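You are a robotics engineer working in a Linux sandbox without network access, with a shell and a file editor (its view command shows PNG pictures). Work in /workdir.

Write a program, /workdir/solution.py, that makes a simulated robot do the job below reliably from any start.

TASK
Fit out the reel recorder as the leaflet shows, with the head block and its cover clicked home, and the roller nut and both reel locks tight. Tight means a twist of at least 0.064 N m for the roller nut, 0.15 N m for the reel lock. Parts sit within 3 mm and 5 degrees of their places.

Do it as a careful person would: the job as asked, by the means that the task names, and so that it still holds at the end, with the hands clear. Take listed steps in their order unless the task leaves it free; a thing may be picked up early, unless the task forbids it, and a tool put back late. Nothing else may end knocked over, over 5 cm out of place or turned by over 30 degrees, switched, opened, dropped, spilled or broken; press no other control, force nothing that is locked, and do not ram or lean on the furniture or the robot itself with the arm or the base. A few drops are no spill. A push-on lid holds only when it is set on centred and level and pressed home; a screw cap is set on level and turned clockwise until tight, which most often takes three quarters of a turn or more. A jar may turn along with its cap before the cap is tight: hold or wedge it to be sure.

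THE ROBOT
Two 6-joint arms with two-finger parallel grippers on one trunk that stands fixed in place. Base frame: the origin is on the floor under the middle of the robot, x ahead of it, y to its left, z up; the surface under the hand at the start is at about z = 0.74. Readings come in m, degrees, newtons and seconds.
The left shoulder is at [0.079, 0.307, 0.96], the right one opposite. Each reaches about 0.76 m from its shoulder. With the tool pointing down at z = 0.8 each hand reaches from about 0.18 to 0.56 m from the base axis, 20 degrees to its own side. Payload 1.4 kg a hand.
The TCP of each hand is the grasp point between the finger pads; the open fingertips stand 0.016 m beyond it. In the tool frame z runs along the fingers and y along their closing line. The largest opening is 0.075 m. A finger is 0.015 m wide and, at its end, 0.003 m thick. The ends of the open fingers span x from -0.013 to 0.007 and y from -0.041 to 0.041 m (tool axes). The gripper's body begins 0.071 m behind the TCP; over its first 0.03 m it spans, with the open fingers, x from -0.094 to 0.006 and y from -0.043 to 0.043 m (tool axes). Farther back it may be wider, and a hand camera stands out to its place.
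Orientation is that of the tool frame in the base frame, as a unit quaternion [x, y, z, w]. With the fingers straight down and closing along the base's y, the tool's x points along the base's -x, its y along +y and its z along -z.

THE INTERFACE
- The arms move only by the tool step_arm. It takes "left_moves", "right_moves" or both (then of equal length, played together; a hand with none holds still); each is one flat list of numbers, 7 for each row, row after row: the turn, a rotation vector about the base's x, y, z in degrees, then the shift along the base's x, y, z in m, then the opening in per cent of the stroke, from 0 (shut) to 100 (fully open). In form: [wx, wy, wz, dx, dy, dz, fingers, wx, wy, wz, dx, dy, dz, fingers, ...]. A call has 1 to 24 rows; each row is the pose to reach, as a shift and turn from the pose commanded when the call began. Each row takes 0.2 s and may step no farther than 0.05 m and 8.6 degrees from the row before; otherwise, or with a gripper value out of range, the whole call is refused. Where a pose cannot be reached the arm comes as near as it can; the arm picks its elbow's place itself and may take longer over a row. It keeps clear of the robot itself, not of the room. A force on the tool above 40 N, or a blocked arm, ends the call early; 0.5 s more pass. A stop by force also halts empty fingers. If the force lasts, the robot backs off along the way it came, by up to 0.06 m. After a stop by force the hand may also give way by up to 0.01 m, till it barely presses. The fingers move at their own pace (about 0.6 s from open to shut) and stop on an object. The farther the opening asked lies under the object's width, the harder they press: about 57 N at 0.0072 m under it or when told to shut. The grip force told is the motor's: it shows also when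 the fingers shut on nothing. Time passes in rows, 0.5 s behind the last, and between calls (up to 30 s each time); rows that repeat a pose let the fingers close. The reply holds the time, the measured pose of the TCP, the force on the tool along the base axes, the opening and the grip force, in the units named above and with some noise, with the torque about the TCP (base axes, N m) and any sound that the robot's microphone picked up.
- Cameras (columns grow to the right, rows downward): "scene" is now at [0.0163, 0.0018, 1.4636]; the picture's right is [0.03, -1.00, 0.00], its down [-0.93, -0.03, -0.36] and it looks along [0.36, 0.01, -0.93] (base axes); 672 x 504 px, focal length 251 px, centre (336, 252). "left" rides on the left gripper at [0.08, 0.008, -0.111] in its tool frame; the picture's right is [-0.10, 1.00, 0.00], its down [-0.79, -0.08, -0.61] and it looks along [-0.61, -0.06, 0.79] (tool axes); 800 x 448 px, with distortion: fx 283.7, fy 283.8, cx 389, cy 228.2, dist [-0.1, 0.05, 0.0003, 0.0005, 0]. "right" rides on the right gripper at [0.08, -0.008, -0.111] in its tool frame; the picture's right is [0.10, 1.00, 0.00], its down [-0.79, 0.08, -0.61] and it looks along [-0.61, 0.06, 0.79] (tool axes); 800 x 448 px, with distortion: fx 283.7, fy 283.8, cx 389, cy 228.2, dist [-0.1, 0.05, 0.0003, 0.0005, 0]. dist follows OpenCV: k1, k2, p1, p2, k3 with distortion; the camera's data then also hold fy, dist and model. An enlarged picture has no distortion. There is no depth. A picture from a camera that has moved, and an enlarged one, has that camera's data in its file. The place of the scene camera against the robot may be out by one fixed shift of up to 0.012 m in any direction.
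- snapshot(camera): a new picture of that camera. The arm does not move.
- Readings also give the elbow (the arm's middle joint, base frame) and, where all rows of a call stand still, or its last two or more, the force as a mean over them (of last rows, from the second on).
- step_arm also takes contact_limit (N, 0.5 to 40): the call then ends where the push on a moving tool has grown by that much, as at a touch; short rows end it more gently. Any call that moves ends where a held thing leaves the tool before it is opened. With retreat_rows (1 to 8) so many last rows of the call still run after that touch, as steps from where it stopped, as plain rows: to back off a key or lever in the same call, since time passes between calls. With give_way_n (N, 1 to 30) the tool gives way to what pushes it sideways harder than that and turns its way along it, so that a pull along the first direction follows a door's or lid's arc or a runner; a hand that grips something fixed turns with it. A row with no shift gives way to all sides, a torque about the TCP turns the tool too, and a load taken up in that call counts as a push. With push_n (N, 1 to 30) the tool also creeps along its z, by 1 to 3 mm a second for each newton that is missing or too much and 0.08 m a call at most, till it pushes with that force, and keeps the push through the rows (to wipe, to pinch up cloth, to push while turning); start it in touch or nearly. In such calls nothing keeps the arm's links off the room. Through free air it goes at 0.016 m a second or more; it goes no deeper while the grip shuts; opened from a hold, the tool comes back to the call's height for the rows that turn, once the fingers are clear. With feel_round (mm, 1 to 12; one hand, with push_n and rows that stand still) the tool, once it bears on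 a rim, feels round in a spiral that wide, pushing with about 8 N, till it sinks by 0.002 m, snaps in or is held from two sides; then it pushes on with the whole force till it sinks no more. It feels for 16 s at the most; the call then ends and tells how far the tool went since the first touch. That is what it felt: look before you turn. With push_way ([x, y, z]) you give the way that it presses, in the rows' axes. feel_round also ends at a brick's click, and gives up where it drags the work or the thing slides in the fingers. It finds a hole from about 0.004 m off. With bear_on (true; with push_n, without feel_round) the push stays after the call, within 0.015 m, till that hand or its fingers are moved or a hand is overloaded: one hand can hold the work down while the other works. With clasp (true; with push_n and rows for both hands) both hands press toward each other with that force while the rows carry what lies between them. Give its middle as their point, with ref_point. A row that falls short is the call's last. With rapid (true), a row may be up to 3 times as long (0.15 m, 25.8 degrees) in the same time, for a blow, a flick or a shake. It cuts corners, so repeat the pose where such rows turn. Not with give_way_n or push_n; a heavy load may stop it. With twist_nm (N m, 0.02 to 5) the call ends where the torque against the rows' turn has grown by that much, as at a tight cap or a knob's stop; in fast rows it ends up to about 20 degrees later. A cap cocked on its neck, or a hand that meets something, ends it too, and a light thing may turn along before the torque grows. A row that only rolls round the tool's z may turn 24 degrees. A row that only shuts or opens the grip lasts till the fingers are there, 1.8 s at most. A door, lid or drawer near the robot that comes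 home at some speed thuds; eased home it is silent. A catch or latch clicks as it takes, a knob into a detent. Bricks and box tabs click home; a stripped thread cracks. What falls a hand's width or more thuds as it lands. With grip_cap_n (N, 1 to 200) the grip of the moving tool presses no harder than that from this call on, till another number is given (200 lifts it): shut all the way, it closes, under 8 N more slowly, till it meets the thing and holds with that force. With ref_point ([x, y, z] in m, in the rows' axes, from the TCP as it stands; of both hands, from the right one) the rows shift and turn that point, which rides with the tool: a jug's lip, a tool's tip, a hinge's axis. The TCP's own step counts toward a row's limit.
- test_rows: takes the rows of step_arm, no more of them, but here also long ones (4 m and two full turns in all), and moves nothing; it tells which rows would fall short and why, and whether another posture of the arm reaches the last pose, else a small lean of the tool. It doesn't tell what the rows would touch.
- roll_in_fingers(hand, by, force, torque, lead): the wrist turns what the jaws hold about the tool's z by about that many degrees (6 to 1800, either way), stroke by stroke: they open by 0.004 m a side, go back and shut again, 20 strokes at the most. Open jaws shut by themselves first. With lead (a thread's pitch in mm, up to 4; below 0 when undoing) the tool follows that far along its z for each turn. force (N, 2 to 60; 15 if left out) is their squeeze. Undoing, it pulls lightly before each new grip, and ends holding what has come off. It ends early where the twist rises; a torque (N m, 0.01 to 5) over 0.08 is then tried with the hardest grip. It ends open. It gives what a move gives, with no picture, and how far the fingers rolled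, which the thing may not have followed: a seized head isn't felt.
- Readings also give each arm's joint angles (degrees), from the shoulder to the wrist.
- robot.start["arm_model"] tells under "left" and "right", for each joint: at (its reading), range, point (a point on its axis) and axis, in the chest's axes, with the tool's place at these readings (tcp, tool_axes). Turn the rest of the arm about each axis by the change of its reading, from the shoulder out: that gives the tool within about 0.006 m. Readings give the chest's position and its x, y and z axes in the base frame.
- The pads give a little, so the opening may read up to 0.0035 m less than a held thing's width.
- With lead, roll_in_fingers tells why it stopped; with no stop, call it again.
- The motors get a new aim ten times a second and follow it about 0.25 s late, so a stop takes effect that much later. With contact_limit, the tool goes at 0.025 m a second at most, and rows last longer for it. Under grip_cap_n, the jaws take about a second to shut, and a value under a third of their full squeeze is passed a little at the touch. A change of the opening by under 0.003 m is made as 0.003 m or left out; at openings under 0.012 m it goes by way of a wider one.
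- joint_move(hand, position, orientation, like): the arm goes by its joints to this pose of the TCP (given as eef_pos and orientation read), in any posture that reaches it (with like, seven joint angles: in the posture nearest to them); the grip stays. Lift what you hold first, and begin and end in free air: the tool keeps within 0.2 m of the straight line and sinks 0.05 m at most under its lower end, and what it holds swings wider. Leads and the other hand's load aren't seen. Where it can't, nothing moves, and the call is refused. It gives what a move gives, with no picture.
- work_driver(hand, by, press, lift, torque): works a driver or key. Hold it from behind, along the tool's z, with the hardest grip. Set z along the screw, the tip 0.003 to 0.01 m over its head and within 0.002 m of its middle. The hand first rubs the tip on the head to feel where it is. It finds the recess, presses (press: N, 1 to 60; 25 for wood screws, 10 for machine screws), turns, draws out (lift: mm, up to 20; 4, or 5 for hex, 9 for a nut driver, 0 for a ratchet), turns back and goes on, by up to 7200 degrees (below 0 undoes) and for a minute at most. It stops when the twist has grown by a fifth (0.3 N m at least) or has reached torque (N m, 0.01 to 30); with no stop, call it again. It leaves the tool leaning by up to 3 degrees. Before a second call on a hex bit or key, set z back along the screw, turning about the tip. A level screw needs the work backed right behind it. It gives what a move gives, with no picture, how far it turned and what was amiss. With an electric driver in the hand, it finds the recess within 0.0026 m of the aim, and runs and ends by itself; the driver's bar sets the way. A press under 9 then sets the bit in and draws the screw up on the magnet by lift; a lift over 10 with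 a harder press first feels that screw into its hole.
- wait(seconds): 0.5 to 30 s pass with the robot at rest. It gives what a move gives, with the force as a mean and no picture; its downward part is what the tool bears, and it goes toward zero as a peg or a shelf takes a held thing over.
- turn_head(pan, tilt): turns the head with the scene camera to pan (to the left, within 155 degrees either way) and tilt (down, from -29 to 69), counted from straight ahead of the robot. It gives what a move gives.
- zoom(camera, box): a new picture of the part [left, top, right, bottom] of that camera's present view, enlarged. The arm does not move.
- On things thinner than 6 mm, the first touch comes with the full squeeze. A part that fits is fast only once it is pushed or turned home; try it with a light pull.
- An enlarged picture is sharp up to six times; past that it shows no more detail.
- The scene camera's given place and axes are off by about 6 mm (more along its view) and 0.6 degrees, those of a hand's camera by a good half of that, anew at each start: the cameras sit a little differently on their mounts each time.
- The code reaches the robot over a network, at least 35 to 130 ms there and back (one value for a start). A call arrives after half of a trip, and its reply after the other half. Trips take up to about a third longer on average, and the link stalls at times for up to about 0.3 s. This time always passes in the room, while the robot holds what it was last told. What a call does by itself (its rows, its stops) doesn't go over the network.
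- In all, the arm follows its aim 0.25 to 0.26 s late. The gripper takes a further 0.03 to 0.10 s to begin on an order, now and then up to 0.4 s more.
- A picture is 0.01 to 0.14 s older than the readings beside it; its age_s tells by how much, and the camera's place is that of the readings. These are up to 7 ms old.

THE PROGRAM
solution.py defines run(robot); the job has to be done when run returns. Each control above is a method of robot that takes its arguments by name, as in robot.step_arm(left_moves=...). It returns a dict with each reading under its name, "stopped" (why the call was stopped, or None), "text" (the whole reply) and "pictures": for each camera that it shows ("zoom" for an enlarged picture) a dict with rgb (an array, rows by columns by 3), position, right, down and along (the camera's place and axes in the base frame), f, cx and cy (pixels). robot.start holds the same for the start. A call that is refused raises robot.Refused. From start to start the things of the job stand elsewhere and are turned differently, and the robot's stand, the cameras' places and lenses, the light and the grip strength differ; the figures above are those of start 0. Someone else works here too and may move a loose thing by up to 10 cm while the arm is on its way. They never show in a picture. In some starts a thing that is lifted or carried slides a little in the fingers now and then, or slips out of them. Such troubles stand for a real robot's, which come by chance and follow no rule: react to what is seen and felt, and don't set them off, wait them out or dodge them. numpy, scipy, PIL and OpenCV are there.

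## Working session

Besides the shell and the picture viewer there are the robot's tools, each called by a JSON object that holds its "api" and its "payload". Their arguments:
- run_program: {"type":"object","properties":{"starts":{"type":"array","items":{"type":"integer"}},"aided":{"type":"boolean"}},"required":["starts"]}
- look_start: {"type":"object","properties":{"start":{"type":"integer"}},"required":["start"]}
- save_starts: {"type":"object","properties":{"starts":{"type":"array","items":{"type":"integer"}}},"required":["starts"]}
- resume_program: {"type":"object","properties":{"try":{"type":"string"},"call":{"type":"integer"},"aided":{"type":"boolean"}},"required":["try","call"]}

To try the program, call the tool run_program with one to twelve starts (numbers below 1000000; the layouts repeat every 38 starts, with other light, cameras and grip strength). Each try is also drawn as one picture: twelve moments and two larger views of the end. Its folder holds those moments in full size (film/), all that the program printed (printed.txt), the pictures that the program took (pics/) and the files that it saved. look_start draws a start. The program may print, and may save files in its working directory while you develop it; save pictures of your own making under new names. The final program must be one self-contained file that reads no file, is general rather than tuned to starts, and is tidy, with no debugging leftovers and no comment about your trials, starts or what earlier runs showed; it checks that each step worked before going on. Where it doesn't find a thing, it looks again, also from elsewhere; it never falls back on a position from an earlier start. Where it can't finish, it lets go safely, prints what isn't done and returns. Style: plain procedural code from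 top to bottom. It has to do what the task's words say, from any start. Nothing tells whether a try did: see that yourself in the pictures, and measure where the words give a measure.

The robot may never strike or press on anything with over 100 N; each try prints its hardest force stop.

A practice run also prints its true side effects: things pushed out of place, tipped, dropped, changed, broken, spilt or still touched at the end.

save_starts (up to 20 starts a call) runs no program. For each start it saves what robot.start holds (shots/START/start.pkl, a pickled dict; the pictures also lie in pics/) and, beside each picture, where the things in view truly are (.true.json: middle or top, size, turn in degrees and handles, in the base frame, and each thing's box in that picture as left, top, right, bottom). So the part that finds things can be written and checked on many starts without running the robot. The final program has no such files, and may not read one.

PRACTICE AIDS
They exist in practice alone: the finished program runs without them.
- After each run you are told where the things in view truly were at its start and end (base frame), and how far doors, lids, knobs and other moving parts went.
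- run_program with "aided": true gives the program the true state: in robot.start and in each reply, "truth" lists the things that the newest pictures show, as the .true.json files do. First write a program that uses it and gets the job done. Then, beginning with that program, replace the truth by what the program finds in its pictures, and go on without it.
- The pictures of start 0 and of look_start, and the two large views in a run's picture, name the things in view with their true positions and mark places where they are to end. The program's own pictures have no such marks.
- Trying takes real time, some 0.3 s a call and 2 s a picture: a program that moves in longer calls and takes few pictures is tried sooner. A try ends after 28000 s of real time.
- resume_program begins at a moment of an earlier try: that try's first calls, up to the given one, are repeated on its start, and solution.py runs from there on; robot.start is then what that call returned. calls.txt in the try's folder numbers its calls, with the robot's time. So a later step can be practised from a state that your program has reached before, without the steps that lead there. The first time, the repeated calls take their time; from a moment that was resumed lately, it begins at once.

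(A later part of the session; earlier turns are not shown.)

```bash
cd /workdir && cat src/c_vision.py src/d_arm.py
```

```text
# ---------------------------------------------------------------- pictures

def prepare(picture):
    """A picture with its camera's pose and its colours on a scale that light does not change."""
    axes = np.array([picture["right"], picture["down"], picture["along"]], float).T
    rgb = np.asarray(picture["rgb"], np.float32)
    return SimpleNamespace(
        pose=frame(Rotation.from_matrix(axes).as_matrix(), picture["position"]),
        focal=np.array([picture["f"], picture.get("fy", picture["f"])]),
        centre=np.array([picture["cx"], picture["cy"]]) - 0.5, dist=picture.get("dist"),
        size=np.array(rgb.shape[1::-1]), rgb=cv2.GaussianBlur(rgb, (0, 0), 0.8))


def pixels(view, points):
    """Where points, given in the camera's frame, show in the picture."""
    flat = points[..., :2] / np.maximum(points[..., 2:], 0.005)
    if view.dist is not None:
        k1, k2, p1, p2 = view.dist[:4]
        x, y = flat[..., 0], flat[..., 1]
        r2 = x * x + y * y
        scale = 1 + k1 * r2 + k2 * r2 * r2
        flat = np.stack([x * scale + 2 * p1 * x * y + p2 * (r2 + 2 * x * x),
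                         y * scale + p1 * (r2 + 2 * y * y) + 2 * p2 * x * y], -1)
    return flat * view.focal + view.centre


def colours_at(image, spots):
    spots = np.asarray(spots, np.float32)
    return cv2.remap(image, spots[..., 0], spots[..., 1], cv2.INTER_LINEAR, borderMode=cv2.BORDER_REPLICATE)


def covered(points, eye, shape):
    """Which points lie behind a solid of the shape, seen from the eye."""
    hidden = np.zeros(len(points), bool)
    rays = points - eye
    reach = 1 - 0.6 * MM / norm(rays, axis=1)
    for piece in shape:
        if piece.planes is None:
            continue
        rate = rays @ piece.planes[:, :3].T
        height = piece.planes[:, :3] @ eye + piece.planes[:, 3] + 0.1 * MM
        crossing = -height / np.where(np.abs(rate) < 1e-12, 1e-12, rate)
        enters = np.where(rate < 0, crossing, 0).max(1)
        leaves = np.where(rate >= 0, crossing, 9).min(1)
        hidden |= enters < np.minimum(leaves, reach)
    return hidden


def outline(view, shape, pose, blockers=(), spacing=4.0):
    """Points on the visible edges of a shape, with their pixels and outward normals.

    The pose leads from the shape's frame to the camera's; blockers are in the camera's frame.
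    """
    eye = inv(pose)[:3, 3]
    starts, ends, dark = [], [], []
    for piece in shape:
        seen = apply(pose, piece.points)
        if piece.dark is None or seen[:, 2].max() < 0.03:
            continue
        ring = piece.points
        if piece.planes is not None:
            if seen[:, 2].min() < 0.01:
                continue
            flat = (seen[:, :2] / seen[:, 2:] * 1000).astype(np.float32)
            ring = ring[cv2.convexHull(flat, clockwise=True, returnPoints=False).ravel()]
        count = len(ring) - (not piece.closed)
        starts.append(ring[:count])
        ends.append(np.roll(ring, -1, 0)[:count])
        dark.append(np.full(count, piece.dark))
    if not starts:
        return SimpleNamespace(points=np.zeros((0, 3)), spots=np.zeros((0, 2)), normals=np.zeros((0, 2)), dark=np.zeros(0))
    starts, ends, dark = np.vstack(starts), np.vstack(ends), np.concatenate(dark)
    depth = np.maximum(norm((starts + ends) / 2 - eye, axis=1), 0.08)
    total = np.r_[0, np.cumsum(norm(ends - starts, axis=1) * view.focal[0] / depth)]
    marks = np.arange(spacing / 2, total[-1], spacing)
    index = np.searchsorted(total, marks) - 1
    runs = (ends - starts)[index]
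    points = starts[index] + runs * ((marks - total[index]) / np.diff(total)[index])[:, None]
    seen = apply(pose, points)
    spots = pixels(view, seen)
    along = pixels(view, apply(pose, points + runs * 0.001)) - spots
    normals = np.c_[-along[:, 1], along[:, 0]] / (norm(along, axis=1)[:, None] + 1e-12)
    keep = (seen[:, 2] > 0.03) & (spots > 3).all(1) & (spots < view.size - 4).all(1)
    keep[keep] = ~covered(points[keep], eye, shape) & ~covered(seen[keep], np.zeros(3), blockers)
    return SimpleNamespace(points=points[keep], spots=spots[keep], normals=normals[keep], dark=dark[index][keep])


def edge_strength(inner, outer, dark):
    """How much two colours differ, in the sense that is expected."""
    change = (outer - inner) / ((outer + inner) / 2 + 25)
    level = (outer.min(-1) - inner.min(-1)) / ((outer.min(-1) + inner.min(-1)) / 2 + 25)
    tint = change - change.mean(-1, keepdims=True)
    either = np.sqrt((change ** 2).mean(-1) + 3 * (tint ** 2).mean(-1))
    return np.where(dark == 0, either, level * dark)


def find_edges(view, edge, reach):
    """For each outline point: the offset along its normal to the best edge, and its strength."""
    steps = np.arange(-math.ceil(reach) - 2, math.ceil(reach) + 2.1, 0.5)
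    lines = edge.spots[:, None] + edge.normals[:, None] * steps[None, :, None]
    sideways = edge.normals[:, None, ::-1] * [1, -1]
    profile = sum(colours_at(view.rgb, lines + k * sideways) for k in (-1, 0, 1)) / 3
    inner, outer, steps = profile[:, :-4], profile[:, 4:], steps[2:-2]
    strength = edge_strength(inner, outer, edge.dark[:, None])
    slope = np.where(edge.dark[:, None] == 0, norm(outer - inner, axis=2), (outer.min(2) - inner.min(2)) * edge.dark[:, None])
    peak = (slope[:, 1:-1] >= slope[:, :-2]) & (slope[:, 1:-1] > slope[:, 2:])
    merit = np.tanh(strength[:, 1:-1] / 0.25) * np.exp(-0.7 * (steps[1:-1] / reach) ** 2) * peak
    best = merit.argmax(1) + 1
    rows = np.arange(len(best))
    before, here, after = (slope[rows, best + k] for k in (-1, 0, 1))
    fine = np.clip(0.5 * (before - after) / np.minimum(before - 2 * here + after, -1e-6), -1, 1)
    return steps[best] + 0.5 * fine, np.where(merit.max(1) > 0, strength[rows, best], 0)


def refine(views, shape, pose, spread, blockers=(), reaches=(6, 4, 2.5, 1.5, 1.0), prior=None):
    """Fits a shape's pose in the camera's frame to the edges in views taken from one place.

    Spread is how far (shift, turn; in the shape's axes) it may lie from the prior; reaches are
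    the search lengths in thousandths of a radian times four, about one plain pixel each.
    """
    prior = pose if prior is None else prior
    nudges = [from_twist(1e-5 * unit) for unit in np.eye(6)]
    share = count = 0
    information = np.diag(1 / np.square(spread))
    for reach in reaches:
        found = []
        for view in views:
            edge = outline(view, shape, pose, blockers)
            if len(edge.points):
                span = max(1.5, reach * view.focal[0] / 284)
                offsets, strength = find_edges(view, edge, span)
                goals = edge.spots + edge.normals * offsets[:, None]
                found.append((view, edge, goals, np.tanh(strength / 0.15) * (strength > 0.04), span))
        if not found:
            return SimpleNamespace(pose=pose, share=0.0, count=0, doubt=np.array(spread))
        for _ in range(4):
            information = np.diag(1 / np.square(spread))
            pull = -information @ to_twist(inv(prior) @ pose)
            good = count = 0
            for view, edge, goals, trust, span in found:
                misses = [((goals - pixels(view, apply(pose @ nudge, edge.points))) * edge.normals).sum(1)
                          for nudge in [np.eye(4)] + nudges]
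                slopes = (misses[0][:, None] - np.array(misses[1:]).T) / 1e-5
                width = max(0.6, span / 3)
                weights = trust / (1 + (misses[0] / width) ** 2) ** 2 / (2 * width) ** 2
                information = information + slopes.T @ (slopes * weights[:, None])
                pull = pull + slopes.T @ (weights * misses[0])
                good += ((np.abs(misses[0]) < 0.8 + view.focal[0] / 1200) & (trust > 0)).sum()
                count += len(trust)
            pose = pose @ from_twist(np.linalg.solve(information, pull))
        share = good / count
    return SimpleNamespace(pose=pose, share=share, count=count, doubt=np.sqrt(np.diag(inv(information))))


def scan(view, shape, pose, reach, step, yaws=(0.0,), blockers=(), keep=3):
    """Slides and turns a shape in its own plane; gives the poses whose outline fits best."""
    ticks = np.arange(-reach, reach + step / 2, step)
    grid = np.stack([*np.meshgrid(ticks, ticks), np.zeros((len(ticks),) * 2)], -1).reshape(-1, 3)
    half = max(1.0, 0.7 * step * view.focal[0] / norm(pose[:3, 3]))
    smooth = cv2.GaussianBlur(view.rgb, (0, 0), 0.6 * half)
    results = []
    for yaw in yaws:
        turned = pose @ turn("z", yaw)
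        edge = outline(view, shape, turned, blockers, 2.0)
        if len(edge.points) < 8:
            continue
        pick = np.linspace(0, len(edge.points) - 1, min(120, len(edge.points))).astype(int)
        spots = pixels(view, apply(turned, edge.points[pick])[None] + (grid @ pose[:3, :3].T)[:, None])
        reach_out = edge.normals[pick] * half
        strength = edge_strength(colours_at(smooth, spots - reach_out), colours_at(smooth, spots + reach_out), edge.dark[pick])
        inside = (spots > 0).all(2) & (spots < view.size).all(2)
        score = (np.tanh(strength / 0.3) * inside).mean(1).reshape(len(ticks), -1).astype(np.float32)
        peaks = np.flatnonzero(score >= cv2.dilate(score, np.ones((5, 5), np.uint8)))
        for index in peaks[np.argsort(-score.ravel()[peaks])[:keep]]:
            results.append((score.ravel()[index], pose @ shift(*grid[index]) @ turn("z", yaw)))
    results.sort(key=lambda result: -result[0])
    return [result[1] for result in results[:keep]]


# ---------------------------------------------------------------- the arms' geometry
# Six angles describe an arm: swing, shoulder, elbow, wrist pitch, wrist side tilt and roll.

def axis_turns(axis, angles):
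    first, second = (axis + 1) % 3, (axis + 2) % 3
    poses = np.zeros(np.shape(angles) + (4, 4))
    poses[..., axis, axis] = poses[..., 3, 3] = 1
    poses[..., first, first] = poses[..., second, second] = np.cos(angles)
    poses[..., second, first], poses[..., first, second] = np.sin(angles), -np.sin(angles)
    return poses


def joint_frames(arm, angles):
    """The frames of the six joints and of the tool, for one set of angles or many."""
    out, upper, fore, wrist = arm.lengths
    links = (arm.base, (out, 0, 0), (0, 0, upper), (0, 0, fore), (0, 0, wrist), (0, 0, 0))
    pose, frames = np.eye(4), []
    for index, (link, axis) in enumerate(zip(links, JOINT_AXES)):
        pose = pose @ shift(*link) @ axis_turns(axis, np.asarray(angles)[..., index])
        frames.append(pose)
    return frames + [pose @ shift(*arm.tip)]


def forward(arm, angles):
    return joint_frames(arm, angles)[-1]


def inverse(arm, poses, least_bend=0.0):
    """The angles for one tool pose or many; the elbow bends the least where a pose is too far."""
    out, upper, fore, wrist = arm.lengths
    centre = poses[..., :3, 3] - poses[..., :3, :3] @ arm.tip - arm.base
    swing = np.arctan2(centre[..., 1], centre[..., 0])
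    local = axis_turns(2, -swing) @ poses
    pitch = np.arctan2(local[..., 0, 2], local[..., 2, 2]) % (2 * math.pi)
    far = np.hypot(centre[..., 0], centre[..., 1]) - out - wrist * np.sin(pitch)
    high = centre[..., 2] - wrist * np.cos(pitch)
    elbow = np.arccos(np.clip((far ** 2 + high ** 2 - upper ** 2 - fore ** 2) / (2 * upper * fore), -1, math.cos(least_bend)))
    shoulder = np.arctan2(far, high) - np.arctan2(fore * np.sin(elbow), upper + fore * np.cos(elbow))
    side = -np.arcsin(np.clip(local[..., 1, 2], -1, 1))
    roll = np.arctan2(local[..., 1, 0], local[..., 1, 1])
    return np.stack([swing, shoulder, elbow, pitch - shoulder - elbow, side, roll], -1)


def read_pose(reply, hand):
    return frame(Rotation.from_quat(reply[f"{hand}_orientation"]).as_matrix(), reply[f"{hand}_eef_pos"])


def make_arm(start, hand):
    model = start["arm_model"][hand]
    points, axes, ranges, readings = (np.delete(model[key], 2, 0) for key in ("point", "axis", "range", "at"))
    wrist = points[4] + axes[4] * ((points[5] - points[4]) @ axes[4])
    arm = SimpleNamespace(
        hand=hand, base=np.array(start["chest position"]) + [*points[0, :2], points[1, 2]],
        lengths=[norm((points[1] - points[0])[:2]), norm(points[2] - points[1]), norm(points[3] - points[2]), norm(wrist - points[3])],
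        tip=np.array(model["tool_axes"]) @ (model["tcp"] - wrist))
    arm.angles = inverse(arm, read_pose(start, hand))
    own_axes = [pose[:3, axis] for pose, axis in zip(joint_frames(arm, arm.angles), JOINT_AXES)]
    arm.scale = np.sign((own_axes * axes).sum(1)) * DEG
    arm.zero = arm.angles - arm.scale * readings
    arm.limits = np.sort(arm.zero + arm.scale * ranges.T, axis=0)
    arm.stuck = np.zeros(6)
    arm.aim, arm.fingers, arm.opening, arm.held = arm.angles.copy(), 100.0, start[f"{hand}_opening"], None
    arm.offsets, arm.sag = np.zeros(6), np.zeros(3)
    arm.given_mount = inv(read_pose(start, hand)) @ prepare(start["pictures"][hand]).pose
    arm.mount, arm.mount_share = arm.given_mount, 0.0
    return arm


def tool_pose(arm, angles=None):
    """Where the tool truly is, by the present calibration."""
    return shift(*arm.sag) @ forward(arm, (arm.angles if angles is None else angles) + arm.offsets)


def angles_for(arm, poses):
    return inverse(arm, shift(*-arm.sag) @ poses) - arm.offsets


def within_reach(arm, poses, least_bend):
    """Angles for poses that may be too far, and are then fallen short of."""
    angles = inverse(arm, shift(*-arm.sag) @ poses, least_bend + max(0.0, arm.offsets[2])) - arm.offsets
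    return np.clip(angles, arm.limits[0] + 2 * DEG, arm.limits[1] - 2 * DEG)


def jacobian(arm, angles, point):
    """How a point that rides with the tool shifts, and how the tool turns, with each joint."""
    frames = joint_frames(arm, angles + arm.offsets)
    axes = np.array([pose[:3, axis] for pose, axis in zip(frames, JOINT_AXES)])
    levers = point - arm.sag - np.array([pose[:3, 3] for pose in frames[:6]])
    return np.vstack([np.cross(axes, levers).T, axes.T])


def update_angles(arm, angles, pose, doubt):
    """Takes on angles, known so well, after matching them to a pose as the motors read it."""
    sharpness = 1 / np.array([0.05 * MM] * 3 + [0.08 * DEG] * 3)
    slopes = jacobian(arm, angles, tool_pose(arm, angles)[:3, 3]) * sharpness[:, None]
    miss = gap(forward(arm, angles), pose) * sharpness
    arm.angles = angles + np.linalg.solve(slopes.T @ slopes + np.eye(6) / doubt ** 2, slopes.T @ miss)
```

```bash
cd /workdir && cat src/e_motion.py src/f_looking.py
```

```text
# ---------------------------------------------------------------- moving
# Each joint trails its aim by its friction, so every aim is set that much ahead.

def lead_for(angles, sense):
    friction = np.array([0.3, 0.85 + 0.75 * abs(math.sin(angles[1])), 0.75, 0.6, 0.6, 0.55])
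    return (sense * friction - [0, 0.15, 0.15, 0, 0, 0]) * DEG


def take_readings(job, reply):
    job.reply = reply
    for arm in job.arms:
        angles = arm.zero + arm.scale * np.delete(reply[f"{arm.hand}_joint angles"], 2)
        update_angles(arm, angles, read_pose(reply, arm.hand), 0.06 * DEG)
        arm.opening = reply[f"{arm.hand}_opening"]
    return reply


def rest(job, seconds=0.5):
    return take_readings(job, job.robot.wait(seconds=seconds))


def row_lengths(arm, path, stride, sweep):
    poses = forward(arm, path)
    steps = np.array([gap(before, after) for before, after in zip(poses, poses[1:])])
    return np.maximum(norm(steps[:, :3], axis=1) / stride, norm(steps[:, 3:], axis=1) / sweep)


def send(job, arm, aims, **options):
    """Plays joint aims as rows, and tells whether they ran to their end."""
    aims = np.vstack([arm.aim, aims])
    pieces = np.maximum(1, np.ceil(row_lengths(arm, aims, 0.045, 8 * DEG))).astype(int)
    aims = np.vstack([np.linspace(aims[k], aims[k + 1], count + 1)[1:] for k, count in enumerate(pieces)])
    for batch in np.array_split(aims, math.ceil(len(aims) / 22)):
        origin = forward(arm, arm.aim)
        steps = [gap(origin, pose) for pose in forward(arm, batch)]
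        rows = [float(value) for step in steps for value in (*step[3:] / DEG, *step[:3], arm.fingers)]
        reply = take_readings(job, job.robot.step_arm(**{f"{arm.hand}_moves": rows}, **options))
        arm.aim = batch[-1]
        trace(job, arm, "send", len(batch), options)  # DEV
        if reply["stopped"]:
            arm.aim = arm.angles.copy()
            return False
    return True


def follow(job, arm, path, stride=0.035, hold=1, **options):
    """Leads the arm through a list of joint angles and eases it in at the end."""
    path = np.vstack([arm.angles, path])
    path = np.vstack([path[:1]] + [np.linspace(before, after, 5)[1:] for before, after in zip(path, path[1:])])
    marks = np.r_[0, np.cumsum(row_lengths(arm, path, stride, min(7 * DEG, stride * 4)) + 1e-9)]
    count = math.ceil(marks[-1])
    stops = marks[-1] / count * np.r_[0.4, np.arange(1, count), count - 0.3, count]
    goals = np.array([np.interp(stops, marks, column) for column in path.T]).T
    anchor, sense, aims = path[0], np.zeros(6), []
    for goal in goals:
        moving = np.abs(goal - anchor) > 0.02 * DEG
        sense, anchor = np.where(moving, np.sign(goal - anchor), sense), np.where(moving, goal, anchor)
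        aims.append(goal + lead_for(goal, sense) + arm.stuck * (arm.stuck * sense > 0))
    done = send(job, arm, aims + aims[-1:] * hold, **options)
    stayed = np.abs(arm.angles - path[0]) < 0.06 * DEG
    arm.stuck = stayed * sense * np.minimum(np.maximum(arm.stuck * sense, 0) + 0.15 * DEG, 0.6 * DEG)
    return done


def straight(job, arm, goal, stride=0.02, **options):
    """Moves the tool along a straight line."""
    here = tool_pose(arm)
    step = gap(here, goal)
    count = math.ceil(norm(step[:3]) / 0.01 + norm(step[3:]) / 0.1) + 1
    poses = np.array([moved(here, step * part) for part in np.linspace(0, 1, count + 1)[1:]])
    return follow(job, arm, within_reach(arm, poses, LEAST_BEND / 2), stride, **options)


def nudge(job, arm, miss, weights, point):
    """Takes out a miss (shift of a point, turn) with the joints that can do it most exactly."""
    slopes, miss = weights @ jacobian(arm, arm.angles, point), weights @ miss
    best = None
    for joints in itertools.product((False, True), repeat=6):
        used = slopes * joints
        change = np.linalg.solve(used.T @ used + np.eye(6) / (8 * DEG) ** 2, used.T @ miss)
        cost = ((used @ change - miss) ** 2).sum() + ((used * JOINT_SCATTER) ** 2).sum()
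        if any(joints) and (best is None or cost < best[0]):
            best = cost, change
    follow(job, arm, [arm.angles + best[1]], 0.01, hold=2)


def settle(job, arm, goal, riding, allowed, slant=(0, 0), tries=8):
    """Brings a frame that rides with the tool to a goal.

    Allowed are the misses across, in height, in tilt and in heading; with a slant, a miss
    across counts from the line that rises at that slant from the goal.
    """
    weights = np.diag(1 / np.array(allowed)[[0, 0, 1, 2, 2, 3]])
    weights[:2, 2] = -np.array(slant) / allowed[0]
    for attempt in range(tries + 1):
        here = tool_pose(arm) @ riding
        miss = gap(here, goal)
        sizes = weights @ miss
        note("  settle", attempt, sizes * np.array(allowed)[[0, 0, 1, 2, 2, 3]] * [1e3, 1e3, 1e3, 57, 57, 57])  # DEV
        if max(norm(sizes[:2]), abs(sizes[2]), norm(sizes[3:5]), abs(sizes[5])) < 1 + attempt / 16:
            return attempt
        if attempt < tries:
            nudge(job, arm, miss, weights, here[:3, 3])
    return tries + 1


def press(job, arm, force, point, rows=4):
    """Bears down with about this force at a point of the tool; the joints' springs give the force."""
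    torques = -force * jacobian(arm, arm.angles, apply(tool_pose(arm), point))[2]
    sense = np.clip(torques / 0.3, -1, 1)
    aim = arm.angles + torques / JOINT_STIFFNESS + lead_for(arm.angles, sense)
    return send(job, arm, list(np.linspace(arm.aim, aim, rows + 1)[1:]) + [aim] * 2)


def grip(job, arm, opening, **options):
    """Sets the fingers and waits for them."""
    arm.fingers = float(np.clip(100 * opening / STROKE, 0, 100))
    send(job, arm, [arm.aim] * 3, **options)


# ---------------------------------------------------------------- looking with the hands' cameras

def look(job, arm):
    """A picture from a hand's camera, placed by the present calibration."""
    view = prepare(job.robot.snapshot(camera=arm.hand)["pictures"][arm.hand])
    update_angles(arm, arm.angles, view.pose @ inv(arm.given_mount), 0.12 * DEG)
    view.pose = tool_pose(arm) @ arm.mount
    view.hand = placed(hand_shape(arm.opening), inv(arm.mount))
    return view


def enlarge(job, camera, view, points, most=5.0):
    """An enlarged picture of what lies round these points (base frame)."""
    spots = pixels(view, apply(inv(view.pose), points))
    scale = np.clip(1 / (np.ptp(spots, axis=0) / view.size).max(), 1, most)
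    half = view.size / scale / 2
    middle = np.clip((spots.min(0) + spots.max(0)) / 2, half, view.size - half)
    box = [int(value) for value in (*middle - half, *middle + half)]
    close = prepare(job.robot.zoom(camera=camera, box=box)["pictures"]["zoom"])
    close.pose = view.pose
    return close


def box_corners(kind, spare=0.0):
    half = (kind.half + spare) / MM
    return np.vstack([rectangle(0, 0, *half, z) for z in (-spare / MM, (kind.height + spare) / MM)]) * MM


def fit_mount(arm, view):
    """Finds from the open fingers in a picture where the camera truly sits on the hand."""
    shape, prior = finger_shape(arm.opening), inv(arm.given_mount)
    for seed in ((0, 0, 0), (0, 3, 0), (0, -3, 0), (3, 0, 3), (-3, 0, -3), (3, 0, -3), (-3, 0, 3)):
        fit = refine([view], shape, prior @ shift(*np.array(seed) * MM), [0.004] * 3 + [0.003] * 3, (), (12, 8, 6, 4, 2.5, 1.5, 1), prior)
        if fit.share > arm.mount_share:
            arm.mount, arm.mount_share = inv(fit.pose), fit.share
        if arm.mount_share > 0.9:
            break


def deck_shape(job):
    """The deck with all that has been fitted to it."""
    shape = list(DECK)
    for part in job.parts:
        if part.seated:
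            shape += placed(part.kind.shape, part.seat, True)
    return shape


def sight_deck(job, arm, view, reach=0.0, blockers=()):
    """Fits the deck in a hand's picture; gives its pose in the camera's frame, or None."""
    shape, guess, blockers = deck_shape(job), inv(view.pose) @ job.recorder, view.hand + list(blockers)
    seeds = [guess]
    if reach:
        seeds += scan(view, shape, guess, reach, 0.003, np.arange(-6, 7, 3) * DEG, blockers)
    fits = [refine([view], shape, seed, [0.02] * 3 + [0.06] * 3, blockers, (10, 8, 6, 4, 2.5, 1.5, 1)) for seed in seeds]
    fit = max(fits, key=lambda fit: fit.share)
    note("  deck", arm.hand, round(fit.share, 2), fit.count, tw(inv(guess) @ fit.pose), fit.doubt * [1e3, 1e3, 1e3, 57, 57, 57])  # DEV
    if fit.share < 0.55 or fit.count < 60:
        return None
    job.sightings.append((arm, arm.angles.copy(), fit))
    return fit.pose


def calibrate(job):
    """Fits both arms' joint offsets and sag, and the recorder's place, to all sightings of the deck."""
    spread = np.r_[[0.01, 0.01, 2 * DEG], 2 * ([1.5 * DEG] * 6 + [0.001, 0.001, 0.006])]

    def use(values):
        x, y, yaw = job.surveyed + values[:3] * spread[:3]
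        job.recorder = upright(x, y, job.table + DECK_HEIGHT, yaw)
        for arm, own in zip(job.arms, (values * spread)[3:].reshape(2, 9)):
            arm.offsets, arm.sag = own[:6], own[6:]

    def misses(values):
        use(values)
        found = [to_twist(inv(tool_pose(arm, angles)) @ job.recorder @ inv(arm.mount @ fit.pose))
                 / np.hypot([0.001] * 3 + [0.3 * DEG] * 3, fit.doubt[[0, 0, 2, 3, 3, 5]]) for arm, angles, fit in job.sightings]
        return np.concatenate(found + [values])

    job.calibration = least_squares(misses, job.calibration, loss="soft_l1", f_scale=2.0, max_nfev=8).x
    use(job.calibration)


def fit_part(view, kind, guess, spread, blockers, reach, yaws=(0.0,)):
    """The best fit of a part near a guess, both in the camera's frame."""
    seeds = [guess] + scan(view, kind.shape, guess, reach, max(0.0007, reach / 12), yaws, blockers)
    spread = [*spread[:5], spread[5] if kind.period else 1e-4]
    fits = [refine([view], kind.shape, seed, spread, blockers, (4, 3, 2, 1.5, 1, 0.6, 0.4)) for seed in seeds]
    return max(fits, key=lambda fit: fit.share)
```

```bash
cd /workdir && cat src/g_planning.py
```

```text
# ---------------------------------------------------------------- keeping clear of things

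def box_points(low, high, spacing):
    """Points on the faces of a box (mm)."""
    ticks = [np.linspace(a, b, max(2, math.ceil((b - a) / spacing) + 1)) for a, b in zip(low, high)]
    points = np.stack(np.meshgrid(*ticks), -1).reshape(-1, 3)
    return points[((points == low) | (points == high)).any(1)] * MM


BODY_POINTS = np.vstack([box_points((-96, -56, -120), (10, 56, -69), 40), box_points((60, -28, -142), (108, 28, -88), 30),
                         box_points((-84, -40, -280), (-4, 40, -160), 80)])


def finger_points(opening):
    levels = np.array(FINGER[::-1], float)
    points = []
    for z in (15, 7, -1, -10, -20, -32, -50):
        front, back, thick = (np.interp(z, levels[:, 0], levels[:, column]) for column in (1, 2, 3))
        for x, out in ((front, 0), (back, 0), ((front + back) / 2, 0), (front, thick), (back, thick)):
            points += [(x, side * (opening / MM / 2 + out), z) for side in (-1, 1)]
    return np.array(points) * MM


def obstacle(pose, half_x, half_y, height, rounded=False):
    return inv(pose @ shift(0, 0, height / 2)), np.array([half_x, half_y, height / 2]), rounded


def obstacles(job, but=None):
    lean_back = math.acos(LEAFLET_HEIGHT / LEAFLET_SIZE[1])
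    found = [obstacle(job.recorder @ shift(0, -0.002, -DECK_HEIGHT), 0.153, 0.115, DECK_HEIGHT),
             obstacle(job.leaflet @ turn("x", -lean_back) @ shift(0, 0.025, -0.01), 0.218, 0.035, LEAFLET_SIZE[1] + 0.025),
             obstacle(job.leaflet @ shift(0, 0.13, 0), 0.215, 0.07, 0.2)]
    found += [obstacle(job.recorder @ shift(x * MM, y * MM, 0), radius * MM, radius * MM, top * MM, True) for x, y, radius, top in POSTS]
    for part in job.parts:
        if part is not but and part.pose is not None:
            spare = 0.0 if part.seated else 0.004
            found.append(obstacle(part.pose, *part.kind.half + spare, part.kind.height, part.kind.half[0] == part.kind.half[1]))
    return found


def clearance(points, things):
    """The least distance from each set of points to any obstacle, up to 0.03 m."""
    least = np.full(points.shape[:-2], 0.03)
    low, high = points.min(-2), points.max(-2)
    for into, half, rounded in things:
        middle = -into[:3, 3] @ into[:3, :3]
        near = norm(np.clip(middle, low, high) - middle, axis=-1) < norm(half) + 0.03
        local = np.abs(apply(into, points[near]))
        if rounded:
            local[..., 0], local[..., 1] = np.hypot(local[..., 0], local[..., 1]), 0
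        over = local - half
        distance = norm(np.maximum(over, 0), axis=-1) + np.minimum(over.max(-1), 0)
        least[near] = np.minimum(least[near], distance.min(-1, initial=0.03))
    return least


def carried(poses, points):
    return points @ np.swapaxes(poses[..., :3, :3], -1, -2) + poses[..., None, :3, 3]


def joint_room(arm, angles):
    """How far each set of angles is from the nearest limit or from a straight elbow."""
    room = np.minimum(angles - arm.limits[0], arm.limits[1] - angles).min(-1)
    return np.minimum(room, np.minimum(angles[..., 2], (angles + arm.offsets)[..., 2]) - LEAST_BEND)


def pose_costs(job, arm, poses, opening, things, rise):
    """How awkward it is to bring the tool down to each of these poses from so much higher."""
    angles = angles_for(arm, poses)
    room = np.minimum(joint_room(arm, angles), joint_room(arm, angles_for(arm, shift(0, 0, rise) @ poses)))
    costs = np.where(room > 3 * DEG, 3 * np.exp(-room / (10 * DEG)) + 0.3 * angles[..., 5] ** 2 + 2 * angles[..., 4] ** 2, np.inf)
    fine = np.isfinite(costs)
    body = carried(poses[fine], BODY_POINTS)
    body_room = np.minimum(clearance(body, things), body[..., 2].min(-1, initial=9) - job.table) - 0.002
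    room = np.minimum(clearance(carried(poses[fine], finger_points(opening)), things) + 0.004, body_room / 2 + 0.002)
    costs[fine] += np.where(room > 0.004, 8 * np.exp(-(room - 0.004) / 0.003), 30 + (0.004 - room) * 3000)
    return costs


# ---------------------------------------------------------------- choosing how to hold a part

def hold_pose(kind, heading_angle, pitch):
    """The tool in a part's frame: the closing line level, the finger tips just above the part's foot."""
    tool = turn("z", heading_angle - math.pi / 2) @ turn("y", math.pi - pitch)
    tips = apply(tool, [(x * MM, 0, z * MM) for z, front, back, _ in FINGER[:2] for x in (front, back)])
    pinch = apply(tool, [-1.5 * MM, 0, 9 * MM])
    return shift(-pinch[0], -pinch[1], max(0.0025, kind.height - 0.02) - tips[:, 2].min()) @ tool


def holds_of(kind):
    turns = (0, math.pi) if kind.period > math.pi else (0,)
    sways = (0, -15 * DEG, 15 * DEG) if kind.half[0] > 0.05 else (0,)
    return [SimpleNamespace(tool=hold_pose(kind, angle + extra + sway, pitch), width=width, pitch=pitch,
                            opening=min(STROKE, width + 0.018), cost=5 * pitch + 4 * pitch ** 2 + abs(sway) + 10 * width)
            for angle, width in kind.grips for extra in turns for sway in sways for pitch in np.arange(0, 55, 6) * DEG]


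def look_alikes(pose, period):
    return pose @ axis_turns(2, np.arange(0, 2 * math.pi - 0.01, period or 15 * DEG))


def hold_costs(job, part, holds, poses, rise):
    """Costs by arm, hold and part pose."""
    things = obstacles(job, part)
    return np.array([[pose_costs(job, arm, poses @ hold.tool, hold.opening, things, rise) for hold in holds] for arm in job.arms])


def seat_options(job, part):
    """The poses in which a part may go onto its seat, and a cost for those that differ from the leaflet's."""
    poses = look_alikes(job.recorder @ part.seat, 0 if part.kind.half[0] == part.kind.half[1] else part.kind.period)
    period = part.kind.period or 1e-9
    return poses, np.array([4.0 * (abs(wrap(heading(inv(poses[0]) @ pose), period)) > 0.01) for pose in poses])


def free_spots(job, part):
    """Clear places on the table, amid the things that stood on it at the start."""
    ticks = np.arange(-0.4, 0.41, 0.035)
    spots = np.stack(np.meshgrid(ticks, ticks), -1).reshape(-1, 2) + job.recorder[:2, 3]
    spots = spots[(spots @ job.ground[:, :2].T + job.ground[:, 2]).max(1) < 0.01]
    poses = np.array([upright(x, y, job.table) for x, y in spots])
    radius = part.kind.half.max() / MM
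    rings = np.vstack([circle(0, 0, radius * share, 8, 16) for share in (0.1, 0.55, 1)]) * MM
    poses = poses[clearance(carried(poses, rings), obstacles(job, part)) > 0.02]
    return poses[np.argsort(norm(poses[:, :2, 3] - [0.3, 0], axis=1))[:50]]


def plan_move(job, part):
    """Chooses arm and hold; and a stop on the table where no hold reaches both part and seat well."""
    holds = holds_of(part.kind)
    own = np.array([hold.cost for hold in holds])
    lying = look_alikes(part.pose, part.kind.period)
    seats, unlike = seat_options(job, part)
    taking = hold_costs(job, part, holds, lying, 0.03)
    seating = (hold_costs(job, part, holds, seats, 0.035) + unlike).min(2) + own * (3 if part.torque else 1)
    total = taking.min(2) + seating
    side, number = np.unravel_index(total.argmin(), total.shape)
    cost, stop = total[side, number], None
    spots = free_spots(job, part) if cost > RELAY_COST + seating.min() else []
    for spot in spots:
        turned = look_alikes(spot, 30 * DEG)
        there = hold_costs(job, part, holds, turned, 0.03)
        alike = round(part.kind.period / (30 * DEG)) or 1
        there = there.reshape(*there.shape[:2], -1, alike).min(2)
        bringing = there + (taking.min(2) + own / 2)[..., None]
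        relays = bringing + (there + seating[..., None]).min((0, 1)) + RELAY_COST + norm(spot[:2, 3] - part.pose[:2, 3])
        if relays.min() < cost:
            side, number, index = np.unravel_index(relays.argmin(), relays.shape)
            cost, stop = relays.min(), turned[index]
    return SimpleNamespace(arm=job.arms[side], hold=holds[number], pose=lying[taking[side, number].argmin()], stop=stop, cost=cost)


# ---------------------------------------------------------------- travelling

def way_up(arm, pose, height, inward):
    """Angles that lead from a pose up to a height, and then toward the arm's own foot."""
    back = np.r_[arm.base[:2] - pose[:2, 3], 0]
    top = np.array([0, 0, max(0.0, height - pose[2, 3])])
    steps = [top * part for part in (0.25, 0.5, 0.75, 1)] + [top + back * min(inward / norm(back), 0.4)]
    return within_reach(arm, np.array([shift(*step) @ pose for step in steps]), 2 * LEAST_BEND)


def travel(job, arm, goal):
    """Goes up, across and down to a pose, by the first way that is clear."""
    things, here, end = obstacles(job, arm.held), tool_pose(arm), within_reach(arm, goal, LEAST_BEND)
    points = np.vstack([BODY_POINTS, finger_points(arm.opening)])
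    if arm.held:
        points = np.vstack([points, apply(arm.holding, box_points((*-arm.held.kind.half / MM, 0), (*arm.held.kind.half / MM, 5), 25))])
    best = None
    for height, inward in ((0, 0), (0.17, 0), (0.2, 0), (0.19, 0.06), (0.23, 0.12), (0.28, 0.18)):
        up, down = way_up(arm, here, job.table + height, inward), way_up(arm, goal, job.table + height, inward)
        path = np.vstack([up, np.linspace(up[-1], down[-1], 24), down[::-1], end])
        cloud = carried(tool_pose(arm, path), points)
        room = np.minimum(clearance(cloud, things), cloud[..., 2].min(1) - job.table)
        margin = room[5:-5].min() - min(0.025, room[0], room[-1]) if height == 0 else room[3:-4].min() - 0.02
        if best is None or margin > best[0]:
            best = margin, path
        if margin > -0.002:
            break
    note("travel", arm.hand, height, inward, round(best[0], 3), end / DEG)  # DEV
    return follow(job, arm, best[1], hold=2)


def park(job, arm):
    side = 1 if arm.hand == "left" else -1
    goal = shift(*arm.base[:2], job.table + 0.25) @ turn("z", side * 75 * DEG) @ shift(0.22, 0, 0) @ turn("y", math.pi)
    if norm(gap(tool_pose(arm), goal)[:3]) > 0.04:
        travel(job, arm, goal)
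```

```bash
cd /workdir && cat exp1.py devlib.txt dev.py build.py mc.py
```

```text
import sys; sys.path.insert(0,'/workdir')
from core import *
def spin_like(pose,like,period):
    """pose turned about its own z so as to be nearest to like"""
    a=heading(inv(pose)@like)
    return pose@turn('z',a if not period else a-wrap(a,period))
def see_lying(job,arm,part,reach):
    view=look(job,arm); close=enlarge(job,arm.hand,view,apply(part.pose,box_corners(part.kind,reach+0.004)))
    yaws=np.arange(-6,7,3)*DEG if part.kind.period else (0,)
    f=fit_part(close,part.kind,inv(view.pose)@part.pose,[.01,.01,.004,.015,.015,.06],view.hand,reach,yaws)
    P=view.pose@f.pose; note('  lying',part.name,round(f.share,2),f.count,tw(inv(part.pose)@P),'z',P[2,3])
    part.pose=upright(*P[:3,3],heading(P))
def see_held(job,arm,view,spread=(.003,.001,.003,.03,.06,.03)):
    k=arm.held.kind; close=enlarge(job,arm.hand,view,apply(tool_pose(arm)@arm.holding,box_corners(k,0.006)))
    f=fit_part(close,k,inv(arm.mount)@arm.holding,[.003,.003,.003,.05,.05,.05],view.hand,0.003)
    H=arm.mount@f.pose; note('  held',round(f.share,2),f.count,tw(inv(arm.holding)@H),f.doubt*[1e3,1e3,1e3,57,57,57]); arm.holding=H
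def calib(job,arm):
    c=job.recorder[:2,3]; d=c-arm.base[:2]; az=math.atan2(d[1],d[0]); r=min(norm(d)-0.03,0.42)
    for k,(dr,roll,pitch) in enumerate(((0,0,0),(-.06,60,0),(0,-50,10),(-.03,0,25))):
        G=shift(*arm.base[:2],0.92)@turn('z',az)@shift(r+dr,0,0)@turn('z',roll*DEG)@turn('y',math.pi-pitch*DEG)
        travel(job,arm,G); rest(job); v=look(job,arm)
        if arm.mount_share<0.9: fit_mount(arm,v); v.pose=tool_pose(arm)@arm.mount
        sight_deck(job,arm,v,0.03 if k<2 else 0.012); calibrate(job)
    note('calib',arm.hand,arm.offsets/DEG,arm.sag*1000,arm.mount_share,tw(job.recorder))
def pick(job,part,plan,force=30):
    arm,hold=plan.arm,plan.hold; part.pose=plan.pose
    for o in job.arms:
        if o is not arm: park(job,o)
    arm.fingers=100*hold.opening/STROKE; ride=inv(hold.tool); yaw=(2 if part.kind.period else 6)*DEG
    travel(job,arm,shift(0,0,0.05)@part.pose@hold.tool); rest(job)
    see_lying(job,arm,part,0.02)
    G=shift(0,0,part.kind.height+0.003)@part.pose
    straight(job,arm,G@hold.tool); settle(job,arm,G,ride,(.002,.003,1.5*DEG,yaw)); see_lying(job,arm,part,0.004)
    straight(job,arm,part.pose@hold.tool,0.008); settle(job,arm,part.pose,ride,(.0015,.0015,1.5*DEG,yaw))
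    grip(job,arm,0,grip_cap_n=force); rest(job); trace(job,arm,'gripped'); note('grip force',job.reply[arm.hand+'_grip_force'])
    arm.held=part; arm.holding=inv(hold.tool); arm.holding[:3,3]=(inv(tool_pose(arm))@part.pose)[:3,3]*[1,0,1]
    straight(job,arm,shift(0,0,0.03)@part.pose@hold.tool); rest(job); see_held(job,arm,look(job,arm))
def see_both(job,arm,part,spin,cal=False):
    v=look(job,arm); see_held(job,arm,v)
    D=sight_deck(job,arm,v,0,placed([solid([box_corners(part.kind,0.001)/MM],None)],inv(arm.mount)@arm.holding,True))
    if cal: calibrate(job); v.pose=tool_pose(arm)@arm.mount
    else: job.sightings.pop()
    S=v.pose@D@spin; note('  part rel seat',tw(inv(S)@tool_pose(arm)@arm.holding)); return S
def height(arm,S): return (inv(S)@tool_pose(arm)@arm.holding)[2,3]
def insert(job,part,plan):
    arm,hold=plan.arm,plan.hold
    seats,unlike=seat_options(job,part)
    c=pose_costs(job,arm,seats@hold.tool,hold.opening,obstacles(job,part),0.035)+unlike; spin=inv(job.recorder)@seats[c.argmin()]
    up=part.pin-part.seat[2,3]; yaw=(0.5 if part.name.startswith('head') else 6)*DEG
    travel(job,arm,job.recorder@spin@shift(0,0,up+0.025)@inv(arm.holding)); rest(job)
    S=see_both(job,arm,part,spin,True); fix=np.zeros(3)
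    for attempt in range(4):
        straight(job,arm,S@shift(0,0,up+0.006)@inv(arm.holding),0.008)
        for k in range(4):
            E=shift(*fix)@S@shift(0,0,up); way=jacobian(arm,arm.angles,E[:3,3])[:3,1]; slant=way[:2]/way[2]
            n=settle(job,arm,shift(*slant*0.005,0.005)@E,arm.holding,(0.0004,0.002,1.2*DEG,yaw),slant)
            if k and n==0: break
            S=see_both(job,arm,part,spin)
        q=arm.angles.copy(); q[1]+=(height(arm,S)-up+0.005)/-way[2]; follow(job,arm,[q],0.003,hold=2); rel(job,arm,S,'dipped')
        if height(arm,S)>up-0.002: press(job,arm,4,arm.holding[:3,3]); rel(job,arm,S,'pressed')
        if height(arm,S)<up-0.002: break
        S=see_both(job,arm,part,spin); err=height(arm,S)-up; note('CONTACT',part.name,'too high by',err*1000,'call',job.robot.n)
        ray=(tool_pose(arm)@arm.holding)[:3,3]-(tool_pose(arm)@arm.mount)[:3,3]; fix=ray/ray[2]*err
    else: return S,spin,False
    G=S@turn('z',heading(inv(S)@tool_pose(arm)@arm.holding)*(yaw>0.02))@inv(arm.holding)
    straight(job,arm,shift(0,0,-0.001)@G,0.004); rel(job,arm,S,'down')
    return S,spin,True
def rel(job,arm,S,tag):
    trace(job,arm,tag); note('  =>',tag,tw(inv(S)@tool_pose(arm)@arm.holding))
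def setup(robot):
    robot=Counter(robot); job=aided_job(robot,robot.start,robot.start['truth'])
    job.leaflet=shift(0.05,0,0)@job.leaflet
    for a in job.arms: fit_mount(a,prepare(robot.start['pictures'][a.hand]))
    return job
def release(job,arm,part,S):
    grip(job,arm,arm.opening+0.012); rel(job,arm,S,'opened')
    arm.held=None; part.seated=True; part.pose=S
    straight(job,arm,shift(0,0,0.035)@tool_pose(arm),0.01); rest(job); rel(job,arm,S,'lifted')
    v=look(job,arm); enlarge(job,arm.hand,v,apply(S,box_corners(part.kind,0.015)))
def truth_of(job,part):
    job.robot.snapshot(camera='scene'); T=[t for t in job.robot.truth if NAMES.get(t['name'],t['name'])==part.name]
    rec=[t for t in job.robot.truth if t['name']=='reel recorder'][0]; R=upright(*rec['centre'][:2],0.81,rec['yaw']*DEG)
    for t in T: note('TRUTH',part.name,apply(inv(R),t['centre'])*1000,t['yaw']-rec['yaw'],t['tilt'],t['foot_top_z'],{k:v for k,v in t.items() if k not in('name','centre','size','yaw','tilt','foot_top_z','box')})

import time, pickle, os
np.set_printoptions(precision=2,suppress=True,linewidth=200)
_LOG=[None]
def tw(M):
    t=to_twist(M); return np.r_[t[:3]*1000,t[3:]/DEG]
def note(*a):
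    if os.environ.get('NOTE_STDOUT'): print(*a); return
    if _LOG[0] is None: _LOG[0]=open('log.txt','w',buffering=1)
    print(*a,file=_LOG[0])
def trace(job,arm,tag,n=0,options=None):
    r=job.reply; h=arm.hand; p=tool_pose(arm)
    extra=''
    if r['stopped'] or options or 'sound' in r['text'] or tag!='send': extra=' '.join(l for l in r['text'].split('\n') if not l.startswith(('left_','right_','chest','head pan','clock')))[:420]
    note(f"[{getattr(job.robot,'n',0)} t{r['clock']:.0f} {h[0]} {tag}{n}] p {p[:3,3]*1000} lag {(arm.aim-arm.angles)/DEG} F {r[h+'_ft_force']} op {arm.opening*1000:.1f}",options or '',extra)
class Counter:
    def __init__(s,robot): s.r=robot; s.n=0; s.pics=0; s.start=robot.start; s.Refused=robot.Refused; s.truth=robot.start.get('truth')
    def __getattr__(s,name):
        f=getattr(s.r,name)
        def g(**k):
            s.n+=1; r=f(**k)
            if r.get('pictures'): s.pics+=1; note(f'  pic {s.pics} (call {s.n})',name,k)
            if r.get('truth'): s.truth=r['truth']
            return r
        return g
NAMES={'rubber pinch roller':'pinch roller','red tape reel':'red reel','empty blue reel':'blue reel'}
def true_things(truth):
    out=[]
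    for t in truth:
        n=NAMES.get(t['name'],t['name'])
        if n in KINDS:
            P=upright(*t['centre'][:2],t['foot_top_z'][0],t['yaw']*DEG)
            if n=='head block': P=P@shift(0,0.001,0)
            out.append((n,P))
    return out
def aided_job(robot,start,truth):
    job=SimpleNamespace(robot=robot,reply=start,arms=[make_arm(start,h) for h in HANDS],table=0.74,sightings=[],calibration=np.zeros(21),parts=[])
    rec=[t for t in truth if t['name']=='reel recorder'][0]
    job.surveyed=np.array([*rec['centre'][:2],rec['yaw']*DEG]); job.recorder=upright(*rec['centre'][:2],0.81,rec['yaw']*DEG)
    job.leaflet=upright(rec['centre'][0]+0.215,rec['centre'][1],0.74,-math.pi/2)
    T=true_things(truth)
    for name,seat,pin,lead,torque in STEPS:
        S=shift(*np.array(seat)*MM); c=[i for i,t in enumerate(T) if t[0]==name]
        P=T.pop(min(c,key=lambda i:norm((T[i][1]-job.recorder@S)[:2,3])))[1] if c else None
        job.parts.append(SimpleNamespace(name=name,kind=KINDS[name],seat=S,pin=pin*MM,lead=lead,torque=torque,pose=P,seated=False))
    pts=[p.pose[:2,3] for p in job.parts if p.pose is not None]+list(apply(job.recorder,rectangle(0,0,153,112,0)*MM)[:,:2])
    job.ground=ConvexHull(pts).equations
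    return job
import sys,glob,json,pickle,time
sys.path.insert(0,'/workdir')
from core import *
np.set_printoptions(precision=2,suppress=True,linewidth=200)
def rundir(run):
    a=str(run).split('_'); return sorted(glob.glob(f'/workdir/runs/{int(a[0]):03d}_start'+(a[1] if len(a)>1 else '*')))[0]
def loadf(f):
    c=json.load(open(f[:-4]+'.json')); c['rgb']=cv2.imread(f)[:,:,::-1].copy(); v=prepare(c); v.raw=c['rgb']; v.file=f; return v
def load(run,n): return loadf(glob.glob(f'{rundir(run)}/pics/{n:03d}_*.png')[0])
def draw(view,shape,pose,blockers=(),im=None,col=(255,0,0),sp=3):
    im=np.clip(view.rgb,0,255).astype('u1') if im is None else im
    e=outline(view,shape,pose,blockers,sp)
    for u,n in zip(e.spots,e.normals): cv2.circle(im,(int(u[0]*16),int(u[1]*16)),10,col,-1,cv2.LINE_AA,4)
    return im
def sheet(ims,cols=2,out='/workdir/tmp/m.png',w=None):
    if w: ims=[cv2.resize(i,(w,int(i.shape[0]*w/i.shape[1])),interpolation=cv2.INTER_AREA) for i in ims]
    h=max(i.shape[0] for i in ims); W=max(i.shape[1] for i in ims); S=np.zeros((h*((len(ims)+cols-1)//cols),W*cols,3),'u1')
    for j,i in enumerate(ims): S[(j//cols)*h:(j//cols)*h+i.shape[0],(j%cols)*W:(j%cols)*W+i.shape[1]]=i
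    cv2.imwrite(out,S[:,:,::-1])
def tw(M):
    t=to_twist(M); return np.r_[t[:3]*1000,t[3:]/DEG]
def readpose(r,h): return frame(Rotation.from_quat(r[h+'_orientation']).as_matrix(),r[h+'_eef_pos'])
def picmap(run):
    d=rundir(run); files=[f for f in sorted(glob.glob(d+'/pics/*.png'),key=lambda f:int(f.split('/')[-1].split('_')[0])) if '/000_' not in f]
    calls=[int(l.split()[0]) for l in open(d+'/calls.txt') if l.split()[-1] in('snapshot','zoom')]
    return dict(zip(calls[::-1],files[::-1]))
def loadc(run,c): return loadf(picmap(run)[c])
import glob,sys,re
src=''.join(open(f).read() for f in sorted(glob.glob('/workdir/src/*.py')))
dev=src+open('/workdir/devlib.txt').read()
open('/workdir/core.py','w').write(dev)
mode=sys.argv[1] if len(sys.argv)>1 else ''
if mode=='dev': open('/workdir/solution.py','w').write(dev)
if mode=='final': open('/workdir/solution.py','w').write(''.join(l for l in src.splitlines(True) if not l.rstrip().endswith('# DEV')))
import sys; from dev import *; from mont import mont
m=picmap(sys.argv[1]); fs=[]
for a in sys.argv[4:]:
    if '-' in a: lo,hi=map(int,a.split('-')); fs+=[m[c] for c in sorted(m) if lo<=c<=hi]
    else: fs.append(m[int(a)])
mont(fs,'/workdir/tmp/m.png',int(sys.argv[2]),int(sys.argv[3])); print([c for f in fs for c in m if m[c]==f])
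```

```bash
cd /workdir && cat solution.py; ls runs/010_start10 runs/010_start13; wc runs/010_start1*/log.txt
```

```text
import sys; sys.path.insert(0,'/workdir')
from exp1 import *
def run(robot):
    job=setup(robot); L,R=job.arms
    park(job,L); calib(job,R); park(job,R); calib(job,L)
    for i,part in enumerate(job.parts):
        plan=plan_move(job,part); arm=plan.arm; note('=====',part.name,arm.hand,plan.hold.pitch/DEG,plan.cost,plan.stop is not None)
        if plan.stop is not None or plan.cost>70: continue
        pick(job,part,plan); S,spin,ok=insert(job,part,plan)
        for F in (5,10,20,30) if part.name.startswith('head') else (3,10) if i==0 else (3,):
            press(job,arm,F,arm.holding[:3,3]); rel(job,arm,S,f'press {F}')
            if 'snap' in job.reply['text']: break
        press(job,arm,1,arm.holding[:3,3])
        S=see_both(job,arm,part,spin); note('SEATED',part.name,ok,'call',job.robot.n,tw(inv(S)@tool_pose(arm)@arm.holding))
        if part.torque and plan.hold.pitch==0:
            for k in range(3):
                r=take_readings(job,job.robot.roll_in_fingers(hand=arm.hand,by=1800,lead=part.lead,torque=part.torque*1.3,force=20)); rel(job,arm,S,'rolled'); note(r['text'][-700:])
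                truth_of(job,part)
                if 'twist' in r['text']: break
            arm.aim=arm.angles.copy()
        release(job,arm,part,S); truth_of(job,part)
runs/010_start10:
calls.txt
film
film.png
log.txt
pics
printed.txt
solution.py

runs/010_start13:
calls.txt
film
film.png
log.txt
pics
printed.txt
solution.py
  1616  23244 129044 runs/010_start10/log.txt
   785  11903  65725 runs/010_start13/log.txt
  2401  35147 194769 total
```

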